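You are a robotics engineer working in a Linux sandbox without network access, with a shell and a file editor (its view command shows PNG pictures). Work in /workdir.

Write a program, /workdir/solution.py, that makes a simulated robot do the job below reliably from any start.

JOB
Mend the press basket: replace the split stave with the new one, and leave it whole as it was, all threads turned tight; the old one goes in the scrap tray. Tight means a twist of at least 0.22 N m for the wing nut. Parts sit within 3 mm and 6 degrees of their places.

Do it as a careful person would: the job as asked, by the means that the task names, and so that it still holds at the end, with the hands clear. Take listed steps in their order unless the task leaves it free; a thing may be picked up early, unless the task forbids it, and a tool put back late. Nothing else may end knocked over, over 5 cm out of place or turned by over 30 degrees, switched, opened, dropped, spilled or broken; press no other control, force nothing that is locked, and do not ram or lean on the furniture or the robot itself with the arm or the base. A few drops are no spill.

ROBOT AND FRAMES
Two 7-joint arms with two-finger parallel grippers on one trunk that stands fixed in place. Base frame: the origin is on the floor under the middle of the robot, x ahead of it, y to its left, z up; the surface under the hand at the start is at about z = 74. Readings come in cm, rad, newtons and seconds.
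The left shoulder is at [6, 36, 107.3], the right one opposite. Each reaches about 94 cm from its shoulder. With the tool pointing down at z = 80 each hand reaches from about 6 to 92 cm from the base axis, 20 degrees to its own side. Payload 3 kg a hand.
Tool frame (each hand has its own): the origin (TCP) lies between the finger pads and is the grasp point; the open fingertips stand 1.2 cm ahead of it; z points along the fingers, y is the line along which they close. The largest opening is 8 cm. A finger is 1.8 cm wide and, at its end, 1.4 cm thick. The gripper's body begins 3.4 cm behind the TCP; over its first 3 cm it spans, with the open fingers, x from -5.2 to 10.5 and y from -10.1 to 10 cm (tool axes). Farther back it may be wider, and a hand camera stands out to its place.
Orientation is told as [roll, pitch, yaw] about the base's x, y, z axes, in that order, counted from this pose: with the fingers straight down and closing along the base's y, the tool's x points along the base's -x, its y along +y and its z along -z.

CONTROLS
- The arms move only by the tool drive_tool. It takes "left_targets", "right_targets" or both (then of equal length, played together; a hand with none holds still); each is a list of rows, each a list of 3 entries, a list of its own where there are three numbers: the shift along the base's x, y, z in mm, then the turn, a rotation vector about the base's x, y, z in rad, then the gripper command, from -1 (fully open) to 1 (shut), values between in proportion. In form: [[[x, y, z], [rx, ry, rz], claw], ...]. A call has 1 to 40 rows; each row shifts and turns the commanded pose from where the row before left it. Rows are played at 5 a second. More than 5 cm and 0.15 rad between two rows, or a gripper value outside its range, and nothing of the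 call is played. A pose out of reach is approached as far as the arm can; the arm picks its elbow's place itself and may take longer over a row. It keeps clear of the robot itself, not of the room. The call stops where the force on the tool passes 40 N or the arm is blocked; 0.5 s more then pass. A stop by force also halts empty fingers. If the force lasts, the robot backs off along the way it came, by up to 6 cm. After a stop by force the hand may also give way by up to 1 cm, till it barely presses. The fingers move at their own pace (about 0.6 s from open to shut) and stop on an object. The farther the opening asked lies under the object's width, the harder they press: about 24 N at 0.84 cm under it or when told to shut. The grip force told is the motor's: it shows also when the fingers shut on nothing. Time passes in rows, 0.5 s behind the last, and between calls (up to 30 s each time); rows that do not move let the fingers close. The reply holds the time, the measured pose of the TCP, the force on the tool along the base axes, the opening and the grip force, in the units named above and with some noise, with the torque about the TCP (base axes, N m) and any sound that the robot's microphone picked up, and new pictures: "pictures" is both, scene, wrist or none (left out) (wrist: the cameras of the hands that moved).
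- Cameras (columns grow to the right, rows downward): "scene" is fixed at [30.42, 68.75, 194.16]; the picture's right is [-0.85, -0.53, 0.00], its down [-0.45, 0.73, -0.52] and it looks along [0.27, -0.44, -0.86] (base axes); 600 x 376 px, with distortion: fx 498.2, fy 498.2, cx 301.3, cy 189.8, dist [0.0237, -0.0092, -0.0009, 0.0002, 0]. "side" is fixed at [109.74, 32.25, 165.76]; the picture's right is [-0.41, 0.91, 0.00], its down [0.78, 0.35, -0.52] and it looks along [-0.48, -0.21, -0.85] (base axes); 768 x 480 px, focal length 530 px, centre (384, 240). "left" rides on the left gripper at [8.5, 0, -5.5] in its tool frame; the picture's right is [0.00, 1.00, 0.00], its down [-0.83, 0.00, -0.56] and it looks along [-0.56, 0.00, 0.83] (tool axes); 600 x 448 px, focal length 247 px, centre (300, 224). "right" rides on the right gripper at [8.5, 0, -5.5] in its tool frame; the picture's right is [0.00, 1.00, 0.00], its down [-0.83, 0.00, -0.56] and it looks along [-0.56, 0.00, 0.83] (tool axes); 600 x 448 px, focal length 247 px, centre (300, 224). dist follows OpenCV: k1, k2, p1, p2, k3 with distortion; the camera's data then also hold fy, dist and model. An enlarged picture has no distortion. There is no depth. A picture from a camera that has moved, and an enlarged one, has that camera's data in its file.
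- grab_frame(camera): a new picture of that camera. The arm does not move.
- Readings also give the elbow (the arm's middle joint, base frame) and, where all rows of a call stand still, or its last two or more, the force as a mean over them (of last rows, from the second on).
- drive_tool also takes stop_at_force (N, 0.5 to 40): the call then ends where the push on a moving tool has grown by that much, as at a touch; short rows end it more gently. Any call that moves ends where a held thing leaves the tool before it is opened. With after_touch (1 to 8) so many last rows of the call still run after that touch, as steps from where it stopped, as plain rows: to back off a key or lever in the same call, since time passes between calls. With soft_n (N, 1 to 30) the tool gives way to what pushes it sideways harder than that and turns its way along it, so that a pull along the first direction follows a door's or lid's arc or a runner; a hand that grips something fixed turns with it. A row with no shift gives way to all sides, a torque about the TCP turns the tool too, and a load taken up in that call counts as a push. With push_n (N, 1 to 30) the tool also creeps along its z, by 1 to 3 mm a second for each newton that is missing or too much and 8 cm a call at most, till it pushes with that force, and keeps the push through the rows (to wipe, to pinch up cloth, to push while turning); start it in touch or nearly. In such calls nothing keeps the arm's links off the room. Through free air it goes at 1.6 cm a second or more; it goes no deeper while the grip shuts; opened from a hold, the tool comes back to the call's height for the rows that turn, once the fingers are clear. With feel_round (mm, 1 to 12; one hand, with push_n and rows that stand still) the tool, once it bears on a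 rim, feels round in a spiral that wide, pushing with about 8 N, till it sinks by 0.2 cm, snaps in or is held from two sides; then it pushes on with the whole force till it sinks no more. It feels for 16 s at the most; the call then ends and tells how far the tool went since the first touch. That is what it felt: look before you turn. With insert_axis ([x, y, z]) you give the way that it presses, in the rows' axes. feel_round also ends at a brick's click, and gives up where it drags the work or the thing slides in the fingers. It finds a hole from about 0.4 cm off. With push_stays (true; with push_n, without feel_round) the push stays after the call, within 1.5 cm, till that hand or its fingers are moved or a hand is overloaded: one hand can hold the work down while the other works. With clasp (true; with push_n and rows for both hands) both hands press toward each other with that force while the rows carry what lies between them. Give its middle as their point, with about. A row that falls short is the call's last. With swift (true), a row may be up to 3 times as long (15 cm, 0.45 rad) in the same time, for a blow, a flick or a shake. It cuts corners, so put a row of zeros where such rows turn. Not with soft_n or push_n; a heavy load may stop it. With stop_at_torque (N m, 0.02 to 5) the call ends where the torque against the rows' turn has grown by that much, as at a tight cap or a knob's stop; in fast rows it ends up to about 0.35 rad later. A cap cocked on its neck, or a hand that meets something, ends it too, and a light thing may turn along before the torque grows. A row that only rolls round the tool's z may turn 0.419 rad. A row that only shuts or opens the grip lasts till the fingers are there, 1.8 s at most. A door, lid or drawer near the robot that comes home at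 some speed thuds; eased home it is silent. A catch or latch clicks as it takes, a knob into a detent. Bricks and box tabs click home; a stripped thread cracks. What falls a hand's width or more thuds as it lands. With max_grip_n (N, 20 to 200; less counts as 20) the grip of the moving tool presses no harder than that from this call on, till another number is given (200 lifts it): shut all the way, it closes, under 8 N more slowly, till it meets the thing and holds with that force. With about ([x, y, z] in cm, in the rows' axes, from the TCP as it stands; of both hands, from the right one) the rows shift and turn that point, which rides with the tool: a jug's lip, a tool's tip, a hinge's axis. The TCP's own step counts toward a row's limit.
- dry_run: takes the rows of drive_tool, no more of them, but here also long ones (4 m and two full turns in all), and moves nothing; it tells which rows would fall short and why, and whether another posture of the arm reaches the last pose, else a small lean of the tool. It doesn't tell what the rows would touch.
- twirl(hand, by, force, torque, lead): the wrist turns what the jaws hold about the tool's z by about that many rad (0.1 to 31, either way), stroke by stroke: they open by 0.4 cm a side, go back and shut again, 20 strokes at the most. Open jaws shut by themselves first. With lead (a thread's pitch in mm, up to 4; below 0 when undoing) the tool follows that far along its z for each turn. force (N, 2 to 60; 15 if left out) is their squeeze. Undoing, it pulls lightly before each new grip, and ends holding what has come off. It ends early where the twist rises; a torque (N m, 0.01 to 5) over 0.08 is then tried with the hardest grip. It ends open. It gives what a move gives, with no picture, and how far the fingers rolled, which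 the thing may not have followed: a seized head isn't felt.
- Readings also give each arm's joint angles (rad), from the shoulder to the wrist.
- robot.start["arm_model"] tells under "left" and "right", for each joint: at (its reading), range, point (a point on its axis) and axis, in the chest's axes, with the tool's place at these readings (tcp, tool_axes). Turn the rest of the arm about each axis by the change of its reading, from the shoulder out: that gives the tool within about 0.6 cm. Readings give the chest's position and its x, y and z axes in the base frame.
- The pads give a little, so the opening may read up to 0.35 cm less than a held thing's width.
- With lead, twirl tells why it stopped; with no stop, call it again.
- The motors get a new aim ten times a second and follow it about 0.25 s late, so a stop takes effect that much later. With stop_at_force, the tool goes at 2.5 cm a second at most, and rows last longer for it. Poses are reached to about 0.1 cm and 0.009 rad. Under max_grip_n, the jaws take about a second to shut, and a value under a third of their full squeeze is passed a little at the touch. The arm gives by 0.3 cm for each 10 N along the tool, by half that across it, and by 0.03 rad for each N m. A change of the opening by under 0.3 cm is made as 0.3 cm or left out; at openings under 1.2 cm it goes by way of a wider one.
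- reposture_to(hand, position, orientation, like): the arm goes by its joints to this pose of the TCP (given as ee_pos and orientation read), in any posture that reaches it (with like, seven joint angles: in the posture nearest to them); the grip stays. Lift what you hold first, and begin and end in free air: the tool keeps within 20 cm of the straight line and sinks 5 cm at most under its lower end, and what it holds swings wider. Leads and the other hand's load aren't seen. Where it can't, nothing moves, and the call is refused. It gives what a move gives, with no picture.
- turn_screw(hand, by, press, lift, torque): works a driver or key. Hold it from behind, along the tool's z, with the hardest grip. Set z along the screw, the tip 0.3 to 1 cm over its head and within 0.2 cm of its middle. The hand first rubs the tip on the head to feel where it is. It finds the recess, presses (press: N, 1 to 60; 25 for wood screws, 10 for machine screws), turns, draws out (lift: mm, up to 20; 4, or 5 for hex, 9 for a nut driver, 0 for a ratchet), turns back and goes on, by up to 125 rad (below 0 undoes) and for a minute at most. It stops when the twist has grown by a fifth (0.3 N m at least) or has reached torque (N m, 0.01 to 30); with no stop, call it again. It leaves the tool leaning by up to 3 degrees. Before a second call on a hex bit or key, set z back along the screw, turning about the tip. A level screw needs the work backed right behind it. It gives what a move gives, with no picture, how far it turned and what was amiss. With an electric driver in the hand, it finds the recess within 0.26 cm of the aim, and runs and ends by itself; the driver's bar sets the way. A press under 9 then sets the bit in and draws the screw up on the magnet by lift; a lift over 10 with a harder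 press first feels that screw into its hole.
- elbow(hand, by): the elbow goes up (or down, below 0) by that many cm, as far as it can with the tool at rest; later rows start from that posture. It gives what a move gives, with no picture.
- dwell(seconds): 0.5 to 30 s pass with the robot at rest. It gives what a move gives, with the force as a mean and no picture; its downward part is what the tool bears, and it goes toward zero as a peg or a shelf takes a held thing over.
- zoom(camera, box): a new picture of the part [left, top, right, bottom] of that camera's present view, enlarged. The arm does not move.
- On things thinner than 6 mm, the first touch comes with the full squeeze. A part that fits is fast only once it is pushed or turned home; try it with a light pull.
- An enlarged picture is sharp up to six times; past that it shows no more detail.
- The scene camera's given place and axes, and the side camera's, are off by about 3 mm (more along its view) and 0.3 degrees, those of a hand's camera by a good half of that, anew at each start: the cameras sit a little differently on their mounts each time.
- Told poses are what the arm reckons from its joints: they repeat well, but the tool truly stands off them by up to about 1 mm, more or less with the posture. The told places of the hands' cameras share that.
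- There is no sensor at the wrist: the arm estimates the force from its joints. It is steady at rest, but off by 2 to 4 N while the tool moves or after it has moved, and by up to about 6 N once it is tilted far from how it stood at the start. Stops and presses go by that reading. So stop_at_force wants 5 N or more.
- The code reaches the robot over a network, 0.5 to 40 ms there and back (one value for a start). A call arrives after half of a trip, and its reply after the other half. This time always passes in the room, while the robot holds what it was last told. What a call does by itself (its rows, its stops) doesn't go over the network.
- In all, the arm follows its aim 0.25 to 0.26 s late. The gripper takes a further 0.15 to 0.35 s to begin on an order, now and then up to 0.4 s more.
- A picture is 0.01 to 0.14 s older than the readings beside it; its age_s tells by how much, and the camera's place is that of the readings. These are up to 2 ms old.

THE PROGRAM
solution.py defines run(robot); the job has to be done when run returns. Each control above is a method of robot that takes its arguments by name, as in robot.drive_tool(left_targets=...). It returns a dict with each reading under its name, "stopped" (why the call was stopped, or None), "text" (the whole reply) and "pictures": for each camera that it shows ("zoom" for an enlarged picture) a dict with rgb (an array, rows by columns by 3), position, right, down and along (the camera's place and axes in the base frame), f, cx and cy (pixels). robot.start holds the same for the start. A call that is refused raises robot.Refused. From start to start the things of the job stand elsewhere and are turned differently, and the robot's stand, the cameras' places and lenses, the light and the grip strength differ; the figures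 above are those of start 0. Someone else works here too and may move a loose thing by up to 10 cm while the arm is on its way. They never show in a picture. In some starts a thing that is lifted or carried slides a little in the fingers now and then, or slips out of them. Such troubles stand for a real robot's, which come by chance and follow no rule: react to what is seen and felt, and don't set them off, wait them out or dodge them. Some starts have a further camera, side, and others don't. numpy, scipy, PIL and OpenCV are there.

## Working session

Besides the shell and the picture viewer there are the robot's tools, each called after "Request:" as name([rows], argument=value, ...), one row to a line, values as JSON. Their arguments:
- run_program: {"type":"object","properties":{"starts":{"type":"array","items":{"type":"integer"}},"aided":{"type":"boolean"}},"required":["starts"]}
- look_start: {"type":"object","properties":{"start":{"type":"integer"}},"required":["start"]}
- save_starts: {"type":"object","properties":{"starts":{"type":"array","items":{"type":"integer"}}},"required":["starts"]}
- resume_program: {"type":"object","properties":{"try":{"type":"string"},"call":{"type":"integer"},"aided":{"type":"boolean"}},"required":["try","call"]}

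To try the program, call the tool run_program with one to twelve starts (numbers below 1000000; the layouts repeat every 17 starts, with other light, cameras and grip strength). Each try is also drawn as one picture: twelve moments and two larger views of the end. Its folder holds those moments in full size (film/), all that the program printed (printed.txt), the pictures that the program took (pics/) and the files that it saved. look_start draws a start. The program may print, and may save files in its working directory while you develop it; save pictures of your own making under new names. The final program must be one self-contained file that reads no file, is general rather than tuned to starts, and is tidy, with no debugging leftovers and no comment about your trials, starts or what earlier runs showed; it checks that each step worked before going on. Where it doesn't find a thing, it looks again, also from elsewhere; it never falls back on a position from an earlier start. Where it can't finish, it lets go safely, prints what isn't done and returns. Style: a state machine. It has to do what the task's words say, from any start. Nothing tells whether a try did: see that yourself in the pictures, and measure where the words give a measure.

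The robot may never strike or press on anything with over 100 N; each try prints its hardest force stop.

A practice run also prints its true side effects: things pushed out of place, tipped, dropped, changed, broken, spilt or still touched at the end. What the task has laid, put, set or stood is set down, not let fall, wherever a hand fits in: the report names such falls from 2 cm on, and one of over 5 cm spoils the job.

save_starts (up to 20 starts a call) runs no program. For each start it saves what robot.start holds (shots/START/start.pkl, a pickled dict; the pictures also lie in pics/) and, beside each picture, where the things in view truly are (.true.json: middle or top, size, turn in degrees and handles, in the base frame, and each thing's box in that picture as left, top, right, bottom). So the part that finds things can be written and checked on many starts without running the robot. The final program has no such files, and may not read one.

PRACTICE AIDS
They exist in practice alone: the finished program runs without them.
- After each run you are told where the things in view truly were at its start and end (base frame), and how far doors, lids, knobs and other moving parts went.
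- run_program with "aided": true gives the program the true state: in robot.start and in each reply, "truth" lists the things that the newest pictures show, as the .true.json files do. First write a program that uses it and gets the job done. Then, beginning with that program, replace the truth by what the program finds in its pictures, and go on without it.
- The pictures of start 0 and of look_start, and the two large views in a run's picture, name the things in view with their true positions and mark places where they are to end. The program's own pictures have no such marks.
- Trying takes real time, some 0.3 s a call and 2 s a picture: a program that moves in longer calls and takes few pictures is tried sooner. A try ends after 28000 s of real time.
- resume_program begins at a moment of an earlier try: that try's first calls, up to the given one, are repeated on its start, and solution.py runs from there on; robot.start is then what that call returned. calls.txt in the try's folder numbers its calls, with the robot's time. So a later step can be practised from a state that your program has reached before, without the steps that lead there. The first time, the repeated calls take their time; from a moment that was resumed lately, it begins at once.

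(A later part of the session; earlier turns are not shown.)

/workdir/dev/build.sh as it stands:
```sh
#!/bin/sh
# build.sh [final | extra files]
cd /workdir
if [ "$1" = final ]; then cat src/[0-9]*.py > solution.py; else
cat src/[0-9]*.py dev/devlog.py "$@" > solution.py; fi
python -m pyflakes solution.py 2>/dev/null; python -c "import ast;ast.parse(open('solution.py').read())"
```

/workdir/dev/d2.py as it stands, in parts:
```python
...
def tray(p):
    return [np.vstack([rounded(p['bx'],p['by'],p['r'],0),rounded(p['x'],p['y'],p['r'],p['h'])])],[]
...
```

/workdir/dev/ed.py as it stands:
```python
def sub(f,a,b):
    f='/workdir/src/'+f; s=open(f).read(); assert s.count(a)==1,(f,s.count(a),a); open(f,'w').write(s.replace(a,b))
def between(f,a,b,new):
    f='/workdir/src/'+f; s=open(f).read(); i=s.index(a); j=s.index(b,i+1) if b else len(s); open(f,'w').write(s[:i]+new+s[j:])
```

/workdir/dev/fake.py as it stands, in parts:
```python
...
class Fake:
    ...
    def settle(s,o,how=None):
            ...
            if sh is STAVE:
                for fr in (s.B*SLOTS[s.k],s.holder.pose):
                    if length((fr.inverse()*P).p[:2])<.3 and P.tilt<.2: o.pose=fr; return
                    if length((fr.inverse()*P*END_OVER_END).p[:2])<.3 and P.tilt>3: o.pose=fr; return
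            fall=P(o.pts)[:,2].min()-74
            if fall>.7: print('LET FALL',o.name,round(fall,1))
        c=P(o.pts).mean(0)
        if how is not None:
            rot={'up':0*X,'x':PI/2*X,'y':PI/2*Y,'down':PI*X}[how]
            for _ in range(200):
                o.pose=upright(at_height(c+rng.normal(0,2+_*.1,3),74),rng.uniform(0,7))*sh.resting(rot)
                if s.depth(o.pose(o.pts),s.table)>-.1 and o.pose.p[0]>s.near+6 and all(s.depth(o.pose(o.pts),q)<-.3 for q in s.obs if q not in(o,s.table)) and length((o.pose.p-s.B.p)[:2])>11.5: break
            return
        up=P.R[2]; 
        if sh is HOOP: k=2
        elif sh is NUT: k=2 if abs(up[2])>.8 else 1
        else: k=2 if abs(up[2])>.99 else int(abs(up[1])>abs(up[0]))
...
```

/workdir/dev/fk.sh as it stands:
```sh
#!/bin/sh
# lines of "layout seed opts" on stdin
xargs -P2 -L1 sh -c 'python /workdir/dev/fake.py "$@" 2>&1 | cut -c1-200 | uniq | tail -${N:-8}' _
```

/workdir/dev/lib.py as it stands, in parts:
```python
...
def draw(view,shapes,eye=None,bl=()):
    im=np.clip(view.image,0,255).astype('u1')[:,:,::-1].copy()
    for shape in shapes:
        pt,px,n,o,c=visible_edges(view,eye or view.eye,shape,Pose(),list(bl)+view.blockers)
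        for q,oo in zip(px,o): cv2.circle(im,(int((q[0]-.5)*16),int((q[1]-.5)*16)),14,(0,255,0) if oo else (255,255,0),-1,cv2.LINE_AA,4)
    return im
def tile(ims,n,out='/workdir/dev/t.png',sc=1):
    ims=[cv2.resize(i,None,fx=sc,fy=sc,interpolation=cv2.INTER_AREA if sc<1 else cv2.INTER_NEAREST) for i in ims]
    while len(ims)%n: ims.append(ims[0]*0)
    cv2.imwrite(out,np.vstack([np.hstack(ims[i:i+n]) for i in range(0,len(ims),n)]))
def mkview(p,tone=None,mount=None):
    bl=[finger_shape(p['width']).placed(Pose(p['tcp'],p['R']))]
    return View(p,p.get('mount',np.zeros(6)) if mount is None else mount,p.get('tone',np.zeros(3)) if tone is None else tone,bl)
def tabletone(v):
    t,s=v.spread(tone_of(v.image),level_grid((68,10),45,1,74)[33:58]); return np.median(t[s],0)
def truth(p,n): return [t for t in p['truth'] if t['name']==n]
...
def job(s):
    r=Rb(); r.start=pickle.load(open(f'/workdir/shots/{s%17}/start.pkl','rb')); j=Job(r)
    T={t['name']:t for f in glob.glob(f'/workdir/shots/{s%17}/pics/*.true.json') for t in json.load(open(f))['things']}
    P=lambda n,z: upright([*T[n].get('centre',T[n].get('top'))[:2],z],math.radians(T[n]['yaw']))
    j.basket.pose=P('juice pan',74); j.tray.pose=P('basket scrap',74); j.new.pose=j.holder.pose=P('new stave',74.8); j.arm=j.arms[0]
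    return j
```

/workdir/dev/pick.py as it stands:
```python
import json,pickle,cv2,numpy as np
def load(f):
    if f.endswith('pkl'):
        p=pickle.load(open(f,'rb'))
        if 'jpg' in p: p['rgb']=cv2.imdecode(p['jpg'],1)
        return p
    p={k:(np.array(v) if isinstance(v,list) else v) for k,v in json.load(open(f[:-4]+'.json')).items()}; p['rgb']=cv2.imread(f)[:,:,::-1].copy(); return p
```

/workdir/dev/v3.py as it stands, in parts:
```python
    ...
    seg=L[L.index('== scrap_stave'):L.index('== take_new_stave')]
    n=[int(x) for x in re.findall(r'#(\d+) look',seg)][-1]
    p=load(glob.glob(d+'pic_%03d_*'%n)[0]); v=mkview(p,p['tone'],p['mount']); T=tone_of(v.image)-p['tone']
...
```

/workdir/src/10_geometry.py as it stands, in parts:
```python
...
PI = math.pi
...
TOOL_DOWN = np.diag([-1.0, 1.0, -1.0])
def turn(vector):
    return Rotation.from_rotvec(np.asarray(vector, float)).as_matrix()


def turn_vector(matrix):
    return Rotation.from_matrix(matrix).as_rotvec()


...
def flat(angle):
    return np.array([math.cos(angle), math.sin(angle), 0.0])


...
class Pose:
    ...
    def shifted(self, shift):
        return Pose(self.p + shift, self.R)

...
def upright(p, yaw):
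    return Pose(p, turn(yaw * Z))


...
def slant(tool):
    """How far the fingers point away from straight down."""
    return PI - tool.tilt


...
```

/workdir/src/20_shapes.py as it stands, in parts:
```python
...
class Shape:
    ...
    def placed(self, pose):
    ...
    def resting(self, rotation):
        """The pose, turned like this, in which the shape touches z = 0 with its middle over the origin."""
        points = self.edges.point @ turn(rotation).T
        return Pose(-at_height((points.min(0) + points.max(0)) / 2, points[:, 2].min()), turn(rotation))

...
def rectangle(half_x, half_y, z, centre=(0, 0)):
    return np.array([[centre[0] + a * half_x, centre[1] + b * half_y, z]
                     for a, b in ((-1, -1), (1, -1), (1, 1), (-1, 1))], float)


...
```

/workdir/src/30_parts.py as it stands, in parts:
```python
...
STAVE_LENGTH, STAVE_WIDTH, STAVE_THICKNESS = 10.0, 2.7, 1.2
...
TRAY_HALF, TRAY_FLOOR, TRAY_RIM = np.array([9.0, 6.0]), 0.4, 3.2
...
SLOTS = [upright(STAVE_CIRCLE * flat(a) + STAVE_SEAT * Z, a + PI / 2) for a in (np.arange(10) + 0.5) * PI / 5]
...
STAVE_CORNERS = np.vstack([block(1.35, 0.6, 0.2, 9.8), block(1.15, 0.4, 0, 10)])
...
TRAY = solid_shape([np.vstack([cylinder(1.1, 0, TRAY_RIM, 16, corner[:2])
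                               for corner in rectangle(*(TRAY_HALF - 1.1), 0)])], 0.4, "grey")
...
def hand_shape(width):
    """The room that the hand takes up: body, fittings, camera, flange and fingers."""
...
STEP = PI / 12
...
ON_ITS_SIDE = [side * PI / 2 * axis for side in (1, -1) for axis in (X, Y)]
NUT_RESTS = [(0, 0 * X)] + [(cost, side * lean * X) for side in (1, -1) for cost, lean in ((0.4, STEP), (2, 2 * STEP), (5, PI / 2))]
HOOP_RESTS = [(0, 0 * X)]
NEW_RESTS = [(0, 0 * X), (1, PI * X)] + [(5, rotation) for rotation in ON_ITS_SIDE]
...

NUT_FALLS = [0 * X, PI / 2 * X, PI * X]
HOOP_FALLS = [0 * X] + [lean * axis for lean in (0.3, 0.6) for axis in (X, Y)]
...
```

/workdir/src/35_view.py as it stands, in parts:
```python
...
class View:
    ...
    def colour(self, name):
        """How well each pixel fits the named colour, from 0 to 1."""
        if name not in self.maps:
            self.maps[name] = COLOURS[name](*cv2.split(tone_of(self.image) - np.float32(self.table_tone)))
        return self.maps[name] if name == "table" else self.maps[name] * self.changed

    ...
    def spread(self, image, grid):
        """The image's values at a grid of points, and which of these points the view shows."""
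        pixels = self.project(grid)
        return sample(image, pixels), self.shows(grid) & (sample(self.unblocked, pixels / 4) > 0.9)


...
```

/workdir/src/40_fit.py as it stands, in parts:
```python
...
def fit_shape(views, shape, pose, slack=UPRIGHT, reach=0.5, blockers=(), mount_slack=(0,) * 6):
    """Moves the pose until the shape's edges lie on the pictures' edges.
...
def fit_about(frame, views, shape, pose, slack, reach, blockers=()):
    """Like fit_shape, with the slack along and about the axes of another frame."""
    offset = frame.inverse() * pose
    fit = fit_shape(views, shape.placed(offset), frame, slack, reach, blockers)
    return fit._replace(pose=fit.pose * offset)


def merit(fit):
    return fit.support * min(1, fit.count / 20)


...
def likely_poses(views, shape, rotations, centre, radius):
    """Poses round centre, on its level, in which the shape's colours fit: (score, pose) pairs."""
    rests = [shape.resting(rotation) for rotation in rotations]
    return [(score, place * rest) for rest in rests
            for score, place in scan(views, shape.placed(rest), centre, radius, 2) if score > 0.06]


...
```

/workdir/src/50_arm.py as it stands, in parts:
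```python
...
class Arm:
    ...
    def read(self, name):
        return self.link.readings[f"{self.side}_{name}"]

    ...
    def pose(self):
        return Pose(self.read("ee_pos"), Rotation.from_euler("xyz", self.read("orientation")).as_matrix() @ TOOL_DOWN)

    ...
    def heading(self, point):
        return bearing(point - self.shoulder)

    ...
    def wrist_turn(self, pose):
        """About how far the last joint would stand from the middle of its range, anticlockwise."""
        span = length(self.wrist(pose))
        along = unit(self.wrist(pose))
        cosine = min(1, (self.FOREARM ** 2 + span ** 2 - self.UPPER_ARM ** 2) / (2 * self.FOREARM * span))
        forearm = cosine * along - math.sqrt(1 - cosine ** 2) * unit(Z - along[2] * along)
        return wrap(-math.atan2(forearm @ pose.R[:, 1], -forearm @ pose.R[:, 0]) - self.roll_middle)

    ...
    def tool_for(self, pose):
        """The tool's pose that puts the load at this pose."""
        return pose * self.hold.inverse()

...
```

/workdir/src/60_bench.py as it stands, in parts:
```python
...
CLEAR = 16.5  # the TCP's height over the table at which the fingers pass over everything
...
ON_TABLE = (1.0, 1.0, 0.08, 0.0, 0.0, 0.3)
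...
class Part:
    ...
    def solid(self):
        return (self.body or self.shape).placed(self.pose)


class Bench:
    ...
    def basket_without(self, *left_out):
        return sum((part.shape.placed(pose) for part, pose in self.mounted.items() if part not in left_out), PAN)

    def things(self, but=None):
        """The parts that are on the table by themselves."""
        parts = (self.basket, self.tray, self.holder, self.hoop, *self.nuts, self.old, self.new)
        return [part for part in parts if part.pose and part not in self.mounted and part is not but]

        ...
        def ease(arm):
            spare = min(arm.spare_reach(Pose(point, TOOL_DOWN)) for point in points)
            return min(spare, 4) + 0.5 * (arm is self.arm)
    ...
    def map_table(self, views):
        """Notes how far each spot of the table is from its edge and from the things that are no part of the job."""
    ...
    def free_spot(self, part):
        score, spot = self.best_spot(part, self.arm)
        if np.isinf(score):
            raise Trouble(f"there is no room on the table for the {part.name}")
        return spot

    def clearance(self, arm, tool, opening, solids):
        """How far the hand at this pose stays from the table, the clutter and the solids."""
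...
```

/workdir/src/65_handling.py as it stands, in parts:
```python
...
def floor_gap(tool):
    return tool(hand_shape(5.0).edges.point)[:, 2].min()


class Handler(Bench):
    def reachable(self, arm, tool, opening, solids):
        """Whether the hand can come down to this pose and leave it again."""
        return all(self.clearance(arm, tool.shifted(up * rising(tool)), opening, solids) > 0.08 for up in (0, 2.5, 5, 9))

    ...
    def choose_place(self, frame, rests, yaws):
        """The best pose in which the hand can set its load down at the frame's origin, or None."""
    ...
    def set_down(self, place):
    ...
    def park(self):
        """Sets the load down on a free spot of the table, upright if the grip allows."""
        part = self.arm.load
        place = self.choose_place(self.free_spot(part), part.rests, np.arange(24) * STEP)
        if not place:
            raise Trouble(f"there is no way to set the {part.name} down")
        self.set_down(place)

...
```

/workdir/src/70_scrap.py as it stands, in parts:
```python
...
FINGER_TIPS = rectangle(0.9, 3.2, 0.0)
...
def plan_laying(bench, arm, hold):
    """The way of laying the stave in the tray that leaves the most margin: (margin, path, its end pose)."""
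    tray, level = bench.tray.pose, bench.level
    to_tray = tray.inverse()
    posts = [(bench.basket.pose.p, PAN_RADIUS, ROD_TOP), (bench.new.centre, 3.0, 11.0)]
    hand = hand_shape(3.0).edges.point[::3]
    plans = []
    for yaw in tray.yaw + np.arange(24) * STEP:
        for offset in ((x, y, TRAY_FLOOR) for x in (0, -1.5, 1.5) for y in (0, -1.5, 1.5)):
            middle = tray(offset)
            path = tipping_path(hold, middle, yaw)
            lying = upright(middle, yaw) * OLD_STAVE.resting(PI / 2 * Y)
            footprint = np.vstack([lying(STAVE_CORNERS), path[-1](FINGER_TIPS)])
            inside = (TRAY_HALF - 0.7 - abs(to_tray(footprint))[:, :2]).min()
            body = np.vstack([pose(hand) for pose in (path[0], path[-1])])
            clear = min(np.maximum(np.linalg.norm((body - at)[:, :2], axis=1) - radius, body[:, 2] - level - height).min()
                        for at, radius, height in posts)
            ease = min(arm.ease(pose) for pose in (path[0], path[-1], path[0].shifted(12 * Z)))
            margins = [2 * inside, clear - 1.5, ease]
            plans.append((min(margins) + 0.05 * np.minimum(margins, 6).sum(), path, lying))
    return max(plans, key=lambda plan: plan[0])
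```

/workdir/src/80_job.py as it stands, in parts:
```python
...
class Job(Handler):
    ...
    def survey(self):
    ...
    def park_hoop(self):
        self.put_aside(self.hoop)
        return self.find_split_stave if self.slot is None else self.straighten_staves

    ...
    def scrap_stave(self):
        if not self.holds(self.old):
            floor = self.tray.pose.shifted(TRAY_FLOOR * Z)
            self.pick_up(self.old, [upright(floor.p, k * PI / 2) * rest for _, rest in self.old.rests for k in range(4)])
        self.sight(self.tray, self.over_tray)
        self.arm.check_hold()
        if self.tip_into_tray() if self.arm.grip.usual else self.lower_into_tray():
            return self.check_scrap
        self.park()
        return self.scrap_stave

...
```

```bash
cd /workdir && python - <<'E'
exec(open('/workdir/dev/ed.py').read())
sub('70_scrap.py','''            footprint = np.vstack([lying(STAVE_CORNERS), path[-1](FINGER_TIPS)])
''','''            standing = (path[0] * hold)(STAVE_CORNERS)
            footprint = np.vstack([standing[STAVE_CORNERS[:, 2] < 1], lying(STAVE_CORNERS), path[-1](FINGER_TIPS)])
''')
sub('30_parts.py','''NUT_RESTS = [(0, 0 * X)] + [(cost, side * lean * X) for side in (1, -1) for cost, lean in ((0.4, STEP), (2, 2 * STEP), (5, PI / 2))]
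''','''NUT_RESTS = [(0, 0 * X)] + [(cost, side * steps * STEP * X) for side in (1, -1)
                            for cost, steps in ((0.4, 1), (2, 2), (5, 6), (8, 8))]
''')
sub('30_parts.py','NUT_FALLS = [0 * X, PI / 2 * X, PI * X]','NUT_FALLS = [k * STEP * X for k in (0, 6, 8, 12)]')
sub('65_handling.py','''        place = self.choose_place(self.free_spot(part), part.rests, np.arange(24) * STEP)
''','''        as_taken = (20, part.shape.resting(turn_vector(part.pose.R)))
        place = self.choose_place(self.free_spot(part), part.rests + [as_taken], np.arange(24) * STEP)
''')
E
cat > /tmp/b.py <<'E'
exec(open('/workdir/dev/lib.py').read())
j=job(4); vs=[mkview(load(f)) for f in sorted(glob.glob(f'/workdir/runs/008_start4/pic_*survey[LR].pkl'))]
for v in vs: v.table_tone=tabletone(v)
j.map_table(vs); a=j.arm=j.arms[1]; a.load=j.old; a.hold=Pose((-8.85,-0.02,0.8),turn((-1.205,-1.199,1.222))@TOOL_DOWN); j.old.pose=Pose((66,15,74))
for c,r in j.old.rests:
    t=a.tool_for(Pose((71,-31,74))*r); print(c,t.p.round(2),round(slant(t),2),round(floor_gap(t),2),round(a.ease(t),1),j.clearance(a,t,4.3,[]))
print(hand_shape(5.0).edges.point[:,2].max(),hand_shape(4.3).edges.point[:,2].max())
E
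python /tmp/b.py
```

```text
5 [ 71.   -30.3   82.86] 1.56 77.5 -8.2 3.503776920414168
0 [ 71.   -34.86  75.3 ] 0.01 74.06 14.2 0.06348460305748915
0 [ 74.86 -30.3   75.35] 1.56 64.97 -8.3 -9.026459102835034
0 [ 71.   -27.14  73.9 ] 3.13 49.84 -39.6 -28.743684502953712
0 [ 67.14 -30.3   75.35] 1.58 64.86 -8.6 -9.142307386841594
1.2 1.2
```

```bash
cd /workdir && python - <<'E'
exec(open('/workdir/dev/ed.py').read())
between('65_handling.py','    def choose_place(','    def set_down(','''    def choose_place(self, frame, rests, yaws):
        """The best pose in which the hand can set its load down at the frame's origin, or None."""
        arm, options = self.arm, []
        for cost, rest in rests:
            for yaw in yaws:
                place = frame * upright((0, 0, 0), yaw) * rest
                tool = arm.tool_for(place).shifted(0.3 * Z)
                ease = min(arm.ease(tool), arm.ease(tool.shifted(CLEAR * Z)))
                if ease > 0 and floor_gap(tool) > frame.p[2]:
                    top_away = place.R[:, 2] @ flat(arm.heading(place.p))
                    swing = abs(arm.wrist_turn(tool) - arm.wrist_turn(arm.goal))
                    options.append((cost + slant(tool) ** 2 + 0.1 * (swing - min(ease, 8)) + 0.4 * top_away, place, tool))
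        solids = [thing.solid() for thing in self.things(but=arm.load)]
        return next((place for _, place, tool in sorted(options, key=lambda option: option[0])
                     if self.reachable(arm, tool, arm.width + 1.6, solids)), None)

''')
E
cat <<'E' | dev/fk.sh
2 1 slip=nut0:1:down
4 1 slip=old:1:x
13 1 slip=nut1:2:down
8 0
14 2 slip=old:1:x
15 2 slip=old:1:y
16 2 slip=new:1:x
0 2 slip=new:1:y
1 2 slip=old:1:x
3 2 slip=nut0:1:x
E
```

```text
scrap_stave: the split stave slipped out of the fingers
CONTACT fingers on tray 271
RESULT 4 1 {'slip': 'old:1:x'} OK sim 541 real 36
perch_nut: the wing nut slipped out of the fingers
perch_nut: the wing nut could not be taken the right way
Not done: not both wing nuts are tight
RESULT 13 1 {'slip': 'nut1:2:down'} FAIL [False, False, True, True, np.True_] sim 1514 real 139
RESULT 8 0 {} OK sim 540 real 28
scrap_stave: the split stave slipped out of the fingers
RESULT 14 2 {'slip': 'old:1:x'} OK sim 588 real 37
park_nut: the wing nut slipped out of the fingers
perch_nut: the wing nut could not be taken the right way
Not done: not both wing nuts are tight
RESULT 2 1 {'slip': 'nut0:1:down'} FAIL [False, np.True_, True, True, np.True_] sim 1811 real 256
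scrap_stave: the split stave slipped out of the fingers
RESULT 15 2 {'slip': 'old:1:y'} OK sim 562 real 34
set_new_stave: the new stave slipped out of the fingers
RESULT 16 2 {'slip': 'new:1:x'} OK sim 611 real 35
set_new_stave: the new stave slipped out of the fingers
RESULT 0 2 {'slip': 'new:1:y'} OK sim 598 real 35
scrap_stave: the split stave slipped out of the fingers
RESULT 1 2 {'slip': 'old:1:x'} OK sim 583 real 38
park_nut: the wing nut slipped out of the fingers
RESULT 3 2 {'slip': 'nut0:1:x'} OK sim 588 real 33
```

```bash
cd /workdir && grep -A400 "FAKE slip" /tmp/fake_13_1.log | grep -E 'FAKE|choose_|any_way|check_hold |lower' | cut -c1-200 | head -30
```

```text
FAKE slip nut1 [58.56, 14.1, 76.4] yaw 158.5 tilt 180.0
      fit_any_way inspect [58.55, 14.1, 76.41] yaw -21.5 tilt 179.9 sup 0.96 n 490  1.1s
      -> choose_grip [left; grip([0.0, -0.0, 1.0] yaw -104.3 tilt 0.0 w4.2 usual False)]  0.1s
#185 look check_hold f 555 []
      -> check_hold True ([0.02, 0.01, -1.01], [-2.478, 1.926, 0.001]) 0.3s
      -> choose_place [50.0, 21.0, 76.4] yaw -21.5 tilt 179.9  0.1s
#187 look check_hold f 553 []
      -> check_hold True ([0.02, 0.01, -1.01], [-2.477, 1.925, -0.001]) 0.1s
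      -> lower -0.01  0.2s
      fit_any_way inspect [49.99, 20.99, 76.41] yaw 158.5 tilt 180.0 sup 0.97 n 489  1.0s
      -> choose_grip [left; grip([-0.0, 0.0, 1.0] yaw 75.7 tilt 0.0 w4.2 usual False)]  0.1s
#209 look check_hold f 555 []
      -> check_hold True ([0.01, 0.01, -1.01], [1.926, 2.479, 0.004]) 0.1s
      -> choose_place [50.0, 21.0, 76.4] yaw 158.5 tilt 180.0  0.1s
#211 look check_hold f 553 []
      -> check_hold True ([0.01, 0.01, -1.01], [1.925, 2.48, 0.005]) 0.1s
      -> lower -0.02  0.2s
      fit_any_way inspect [49.99, 20.99, 76.41] yaw 158.5 tilt 180.0 sup 0.96 n 489  1.1s
      -> choose_grip [left; grip([0.0, 0.0, 1.0] yaw 75.7 tilt 0.0 w4.2 usual False)]  0.1s
#233 look check_hold f 553 []
      -> check_hold True ([0.03, -0.0, -1.01], [1.926, 2.477, 0.001]) 0.1s
      -> choose_place [50.0, 21.0, 76.4] yaw 158.5 tilt 180.0  0.1s
#235 look check_hold f 553 []
      -> check_hold True ([0.02, 0.0, -1.01], [1.926, 2.477, 0.0]) 0.1s
      -> lower -0.01  0.2s
      fit_any_way inspect [50.0, 20.98, 76.41] yaw -21.5 tilt 180.0 sup 0.97 n 489  1.1s
      -> choose_grip [left; grip([-0.0, -0.0, 1.0] yaw -104.3 tilt 0.0 w4.2 usual False)]  0.1s
#257 look check_hold f 555 []
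      -> check_hold True ([0.02, 0.01, -1.01], [-2.481, 1.926, -0.002]) 0.1s
      -> choose_place [50.0, 21.0, 76.4] yaw -21.5 tilt 180.0  0.1s
```

```bash
cd /workdir && python - <<'E'
exec(open('/workdir/dev/ed.py').read())
sub('30_parts.py','(5, 6), (8, 8))','(5, 6), (8, 8), (11, 10))')
E
sed -i "s/'down':PI\*X}/'down':PI*X,'z':2*PI\/3*X}/" dev/fake.py
cat <<'E' | dev/fk.sh
2 1 slip=nut0:1:down
5 1 slip=nut0:1:z
6 1 slip=nut1:2:z
7 1 slip=nut1:1:z
E
```

```text
park_nut: the wing nut slipped out of the fingers
RESULT 5 1 {'slip': 'nut0:1:z'} OK sim 619 real 37
perch_nut: the wing nut slipped out of the fingers
RESULT 6 1 {'slip': 'nut1:2:z'} OK sim 642 real 36
park_nut: the wing nut slipped out of the fingers
RESULT 7 1 {'slip': 'nut1:1:z'} OK sim 601 real 36
park_nut: the wing nut slipped out of the fingers
perch_nut: the wing nut could not be taken the right way
Not done: not both wing nuts are tight
RESULT 2 1 {'slip': 'nut0:1:down'} FAIL [False, np.True_, True, True, np.True_] sim 2073 real 225
```

```bash
cd /workdir && python - <<'E'
exec(open('/workdir/dev/ed.py').read())
sub('30_parts.py','(5, 6), (8, 8), (11, 10))','(5, 6), (8, 8))')
sub('30_parts.py','(0, 6, 8, 12)','(0, 6, 8)')
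E
cat > /tmp/c.py <<'E'
exec(open('/workdir/dev/lib.py').read())
ims=[]
for s in range(4):
    j=job(s); fs=sorted(glob.glob(f'/workdir/runs/010_start{s}/pic_*.pkl')); L=open(f'/workdir/runs/010_start{s}/log.txt').read()
    import re
    def pic(state,k=0):
        n=int(re.findall(r'#(\d+) look',L[L.index('== '+state):])[k]); return load([f for f in fs if f'pic_{n:03d}' in f][0])
    p=pic('find_split_stave'); view=mkview(p); B=fit_shape([view],j.basket_without(j.hoop,*j.nuts),j.basket.pose,ON_TABLE,.8); B=B.pose
    tops = np.array([(B * slot)(rectangle(0.7, 0.2, STAVE_LENGTH)) for slot in SLOTS])
    print(s,view.spread(view.colour("wood"), tops)[0].mean(1).round(2))
    p=pic('check_scrap'); view=mkview(p); tray=j.tray; old=j.old
    f=fit_shape([view],TRAY,tray.pose,ON_TABLE,.8); tray.pose=f.pose; floor=tray.pose(TRAY_FLOOR*Z)
    ls=likely_poses([view], old.shape, ON_ITS_SIDE[:1]+ON_ITS_SIDE[2:3], floor, 6)
    fits=[fit_about(Pose(pose(old.middle)), [view], old.shape, pose, ON_TABLE, 1.0, [tray.solid()]) for _,pose in ls]
    print('  tray',round(f.support,2),[(round(a,2),round(merit(b),2),b.pose(old.middle).round(1).tolist()) for (a,_),b in zip(ls,fits)],truth(p,'split stave'))
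    ims.append(draw(view,[old.shape.placed(max(fits,key=merit).pose)]))
tile(ims,2)
print(ON_ITS_SIDE)
E
python /tmp/c.py
```

```text
0 [1. 1. 1. 1. 1. 1. 1. 0. 1. 1.]Traceback (most recent call last):
  File "/tmp/c.py", line 11, in <module>
    p=pic('check_scrap'); view=mkview(p); tray=j.tray; old=j.old
  File "/tmp/c.py", line 7, in pic
    n=int(re.findall(r'#(\d+) look',L[L.index('== '+state):])[k]); return load([f for f in fs if f'pic_{n:03d}' in f][0])
                                      ~~~~~~~^^^^^^^^^^^^^
ValueError: substring not found
```

View /workdir/dev/t.png

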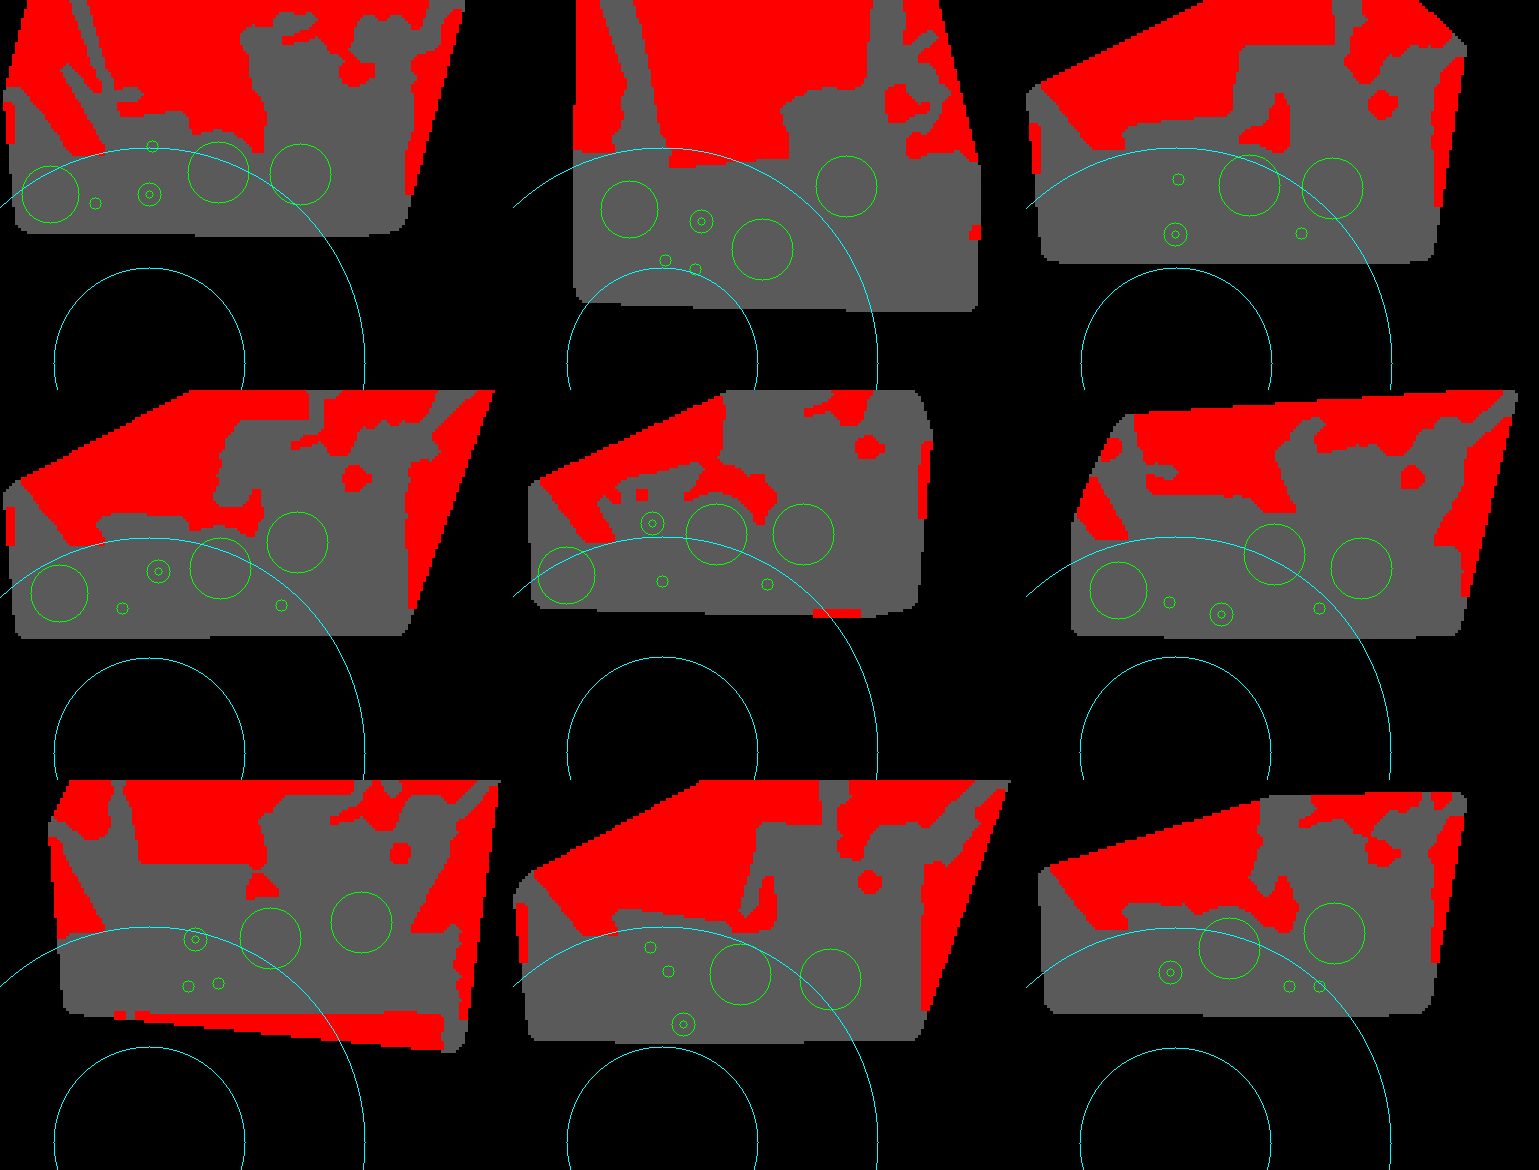

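```bash
cd /workdir && grep -n "^==" runs/010_start0/log.txt | tr '\n' ' '; sed -i "s/p=pic('check_scrap')/p=pic('scrap_stave',2)/; s/ON_ITS_SIDE\[:1\]+ON_ITS_SIDE\[2:3\]/ON_ITS_SIDE[:2]/" /tmp/c.py; python /tmp/c.py
```

```text
1:== survey 15:== unscrew 17:== calibrate 92:== park_nut 103:== unscrew 104:== calibrate 168:== park_nut 179:== lift_hoop 180:== calibrate 190:== park_hoop 202:== find_split_stave 207:== pull_stave 209:== calibrate 230:== scrap_stave 242:== take_new_stave 244:== calibrate 258:== set_new_stave 271:== straighten_staves 296:== take_hoop 297:== calibrate 309:== seat_hoop 327:== take_nut 328:== calibrate 336:== perch_nut 339:== recover 0 [1. 1. 1. 1. 1. 1. 1. 0. 1. 1.]
  tray 0.0 [] [{'name': 'split stave', 'centre': [68.8, -14.2, 75.7], 'size': [2.7, 1.2, 10.0], 'yaw': 118.0, 'tilt': 90, 'foot_top_z': [74.4, 77.1]}]Traceback (most recent call last):
  File "/tmp/c.py", line 16, in <module>
    ims.append(draw(view,[old.shape.placed(max(fits,key=merit).pose)]))
                                           ~~~^^^^^^^^^^^^^^^^
ValueError: max() iterable argument is empty
```

View /workdir/dev/t.png

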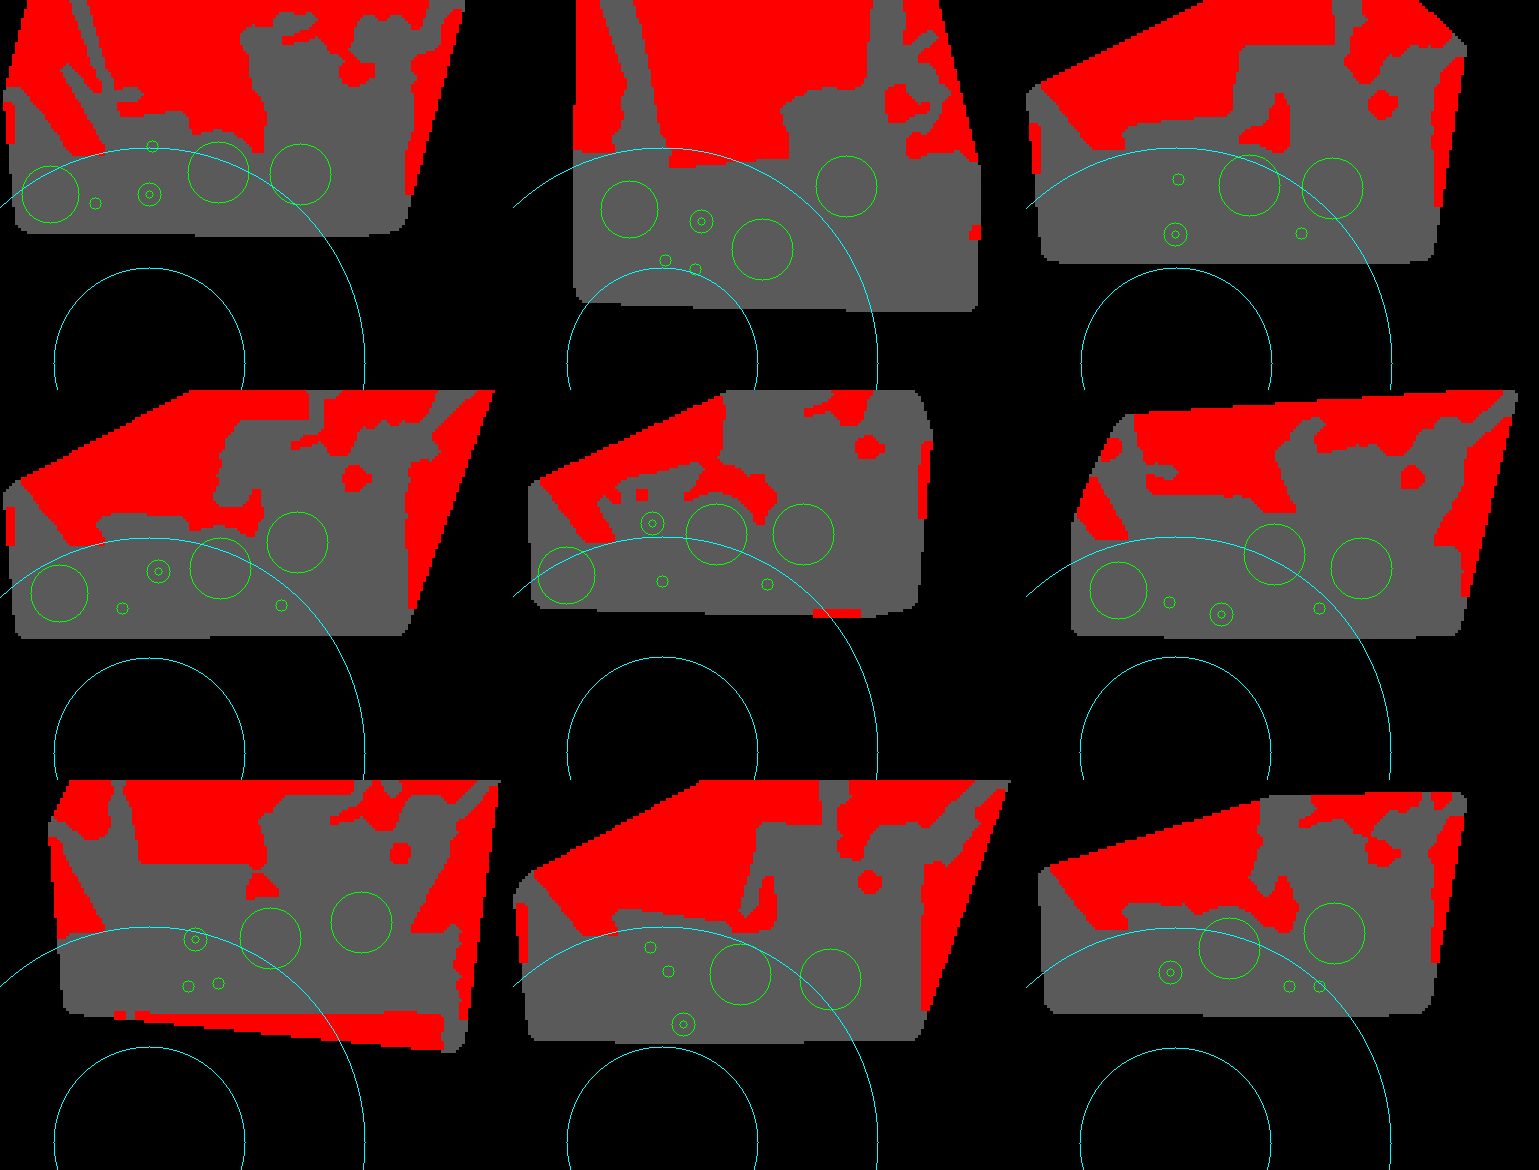

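```bash
cd /workdir && dev/build.sh
```

```text
(no output)
```

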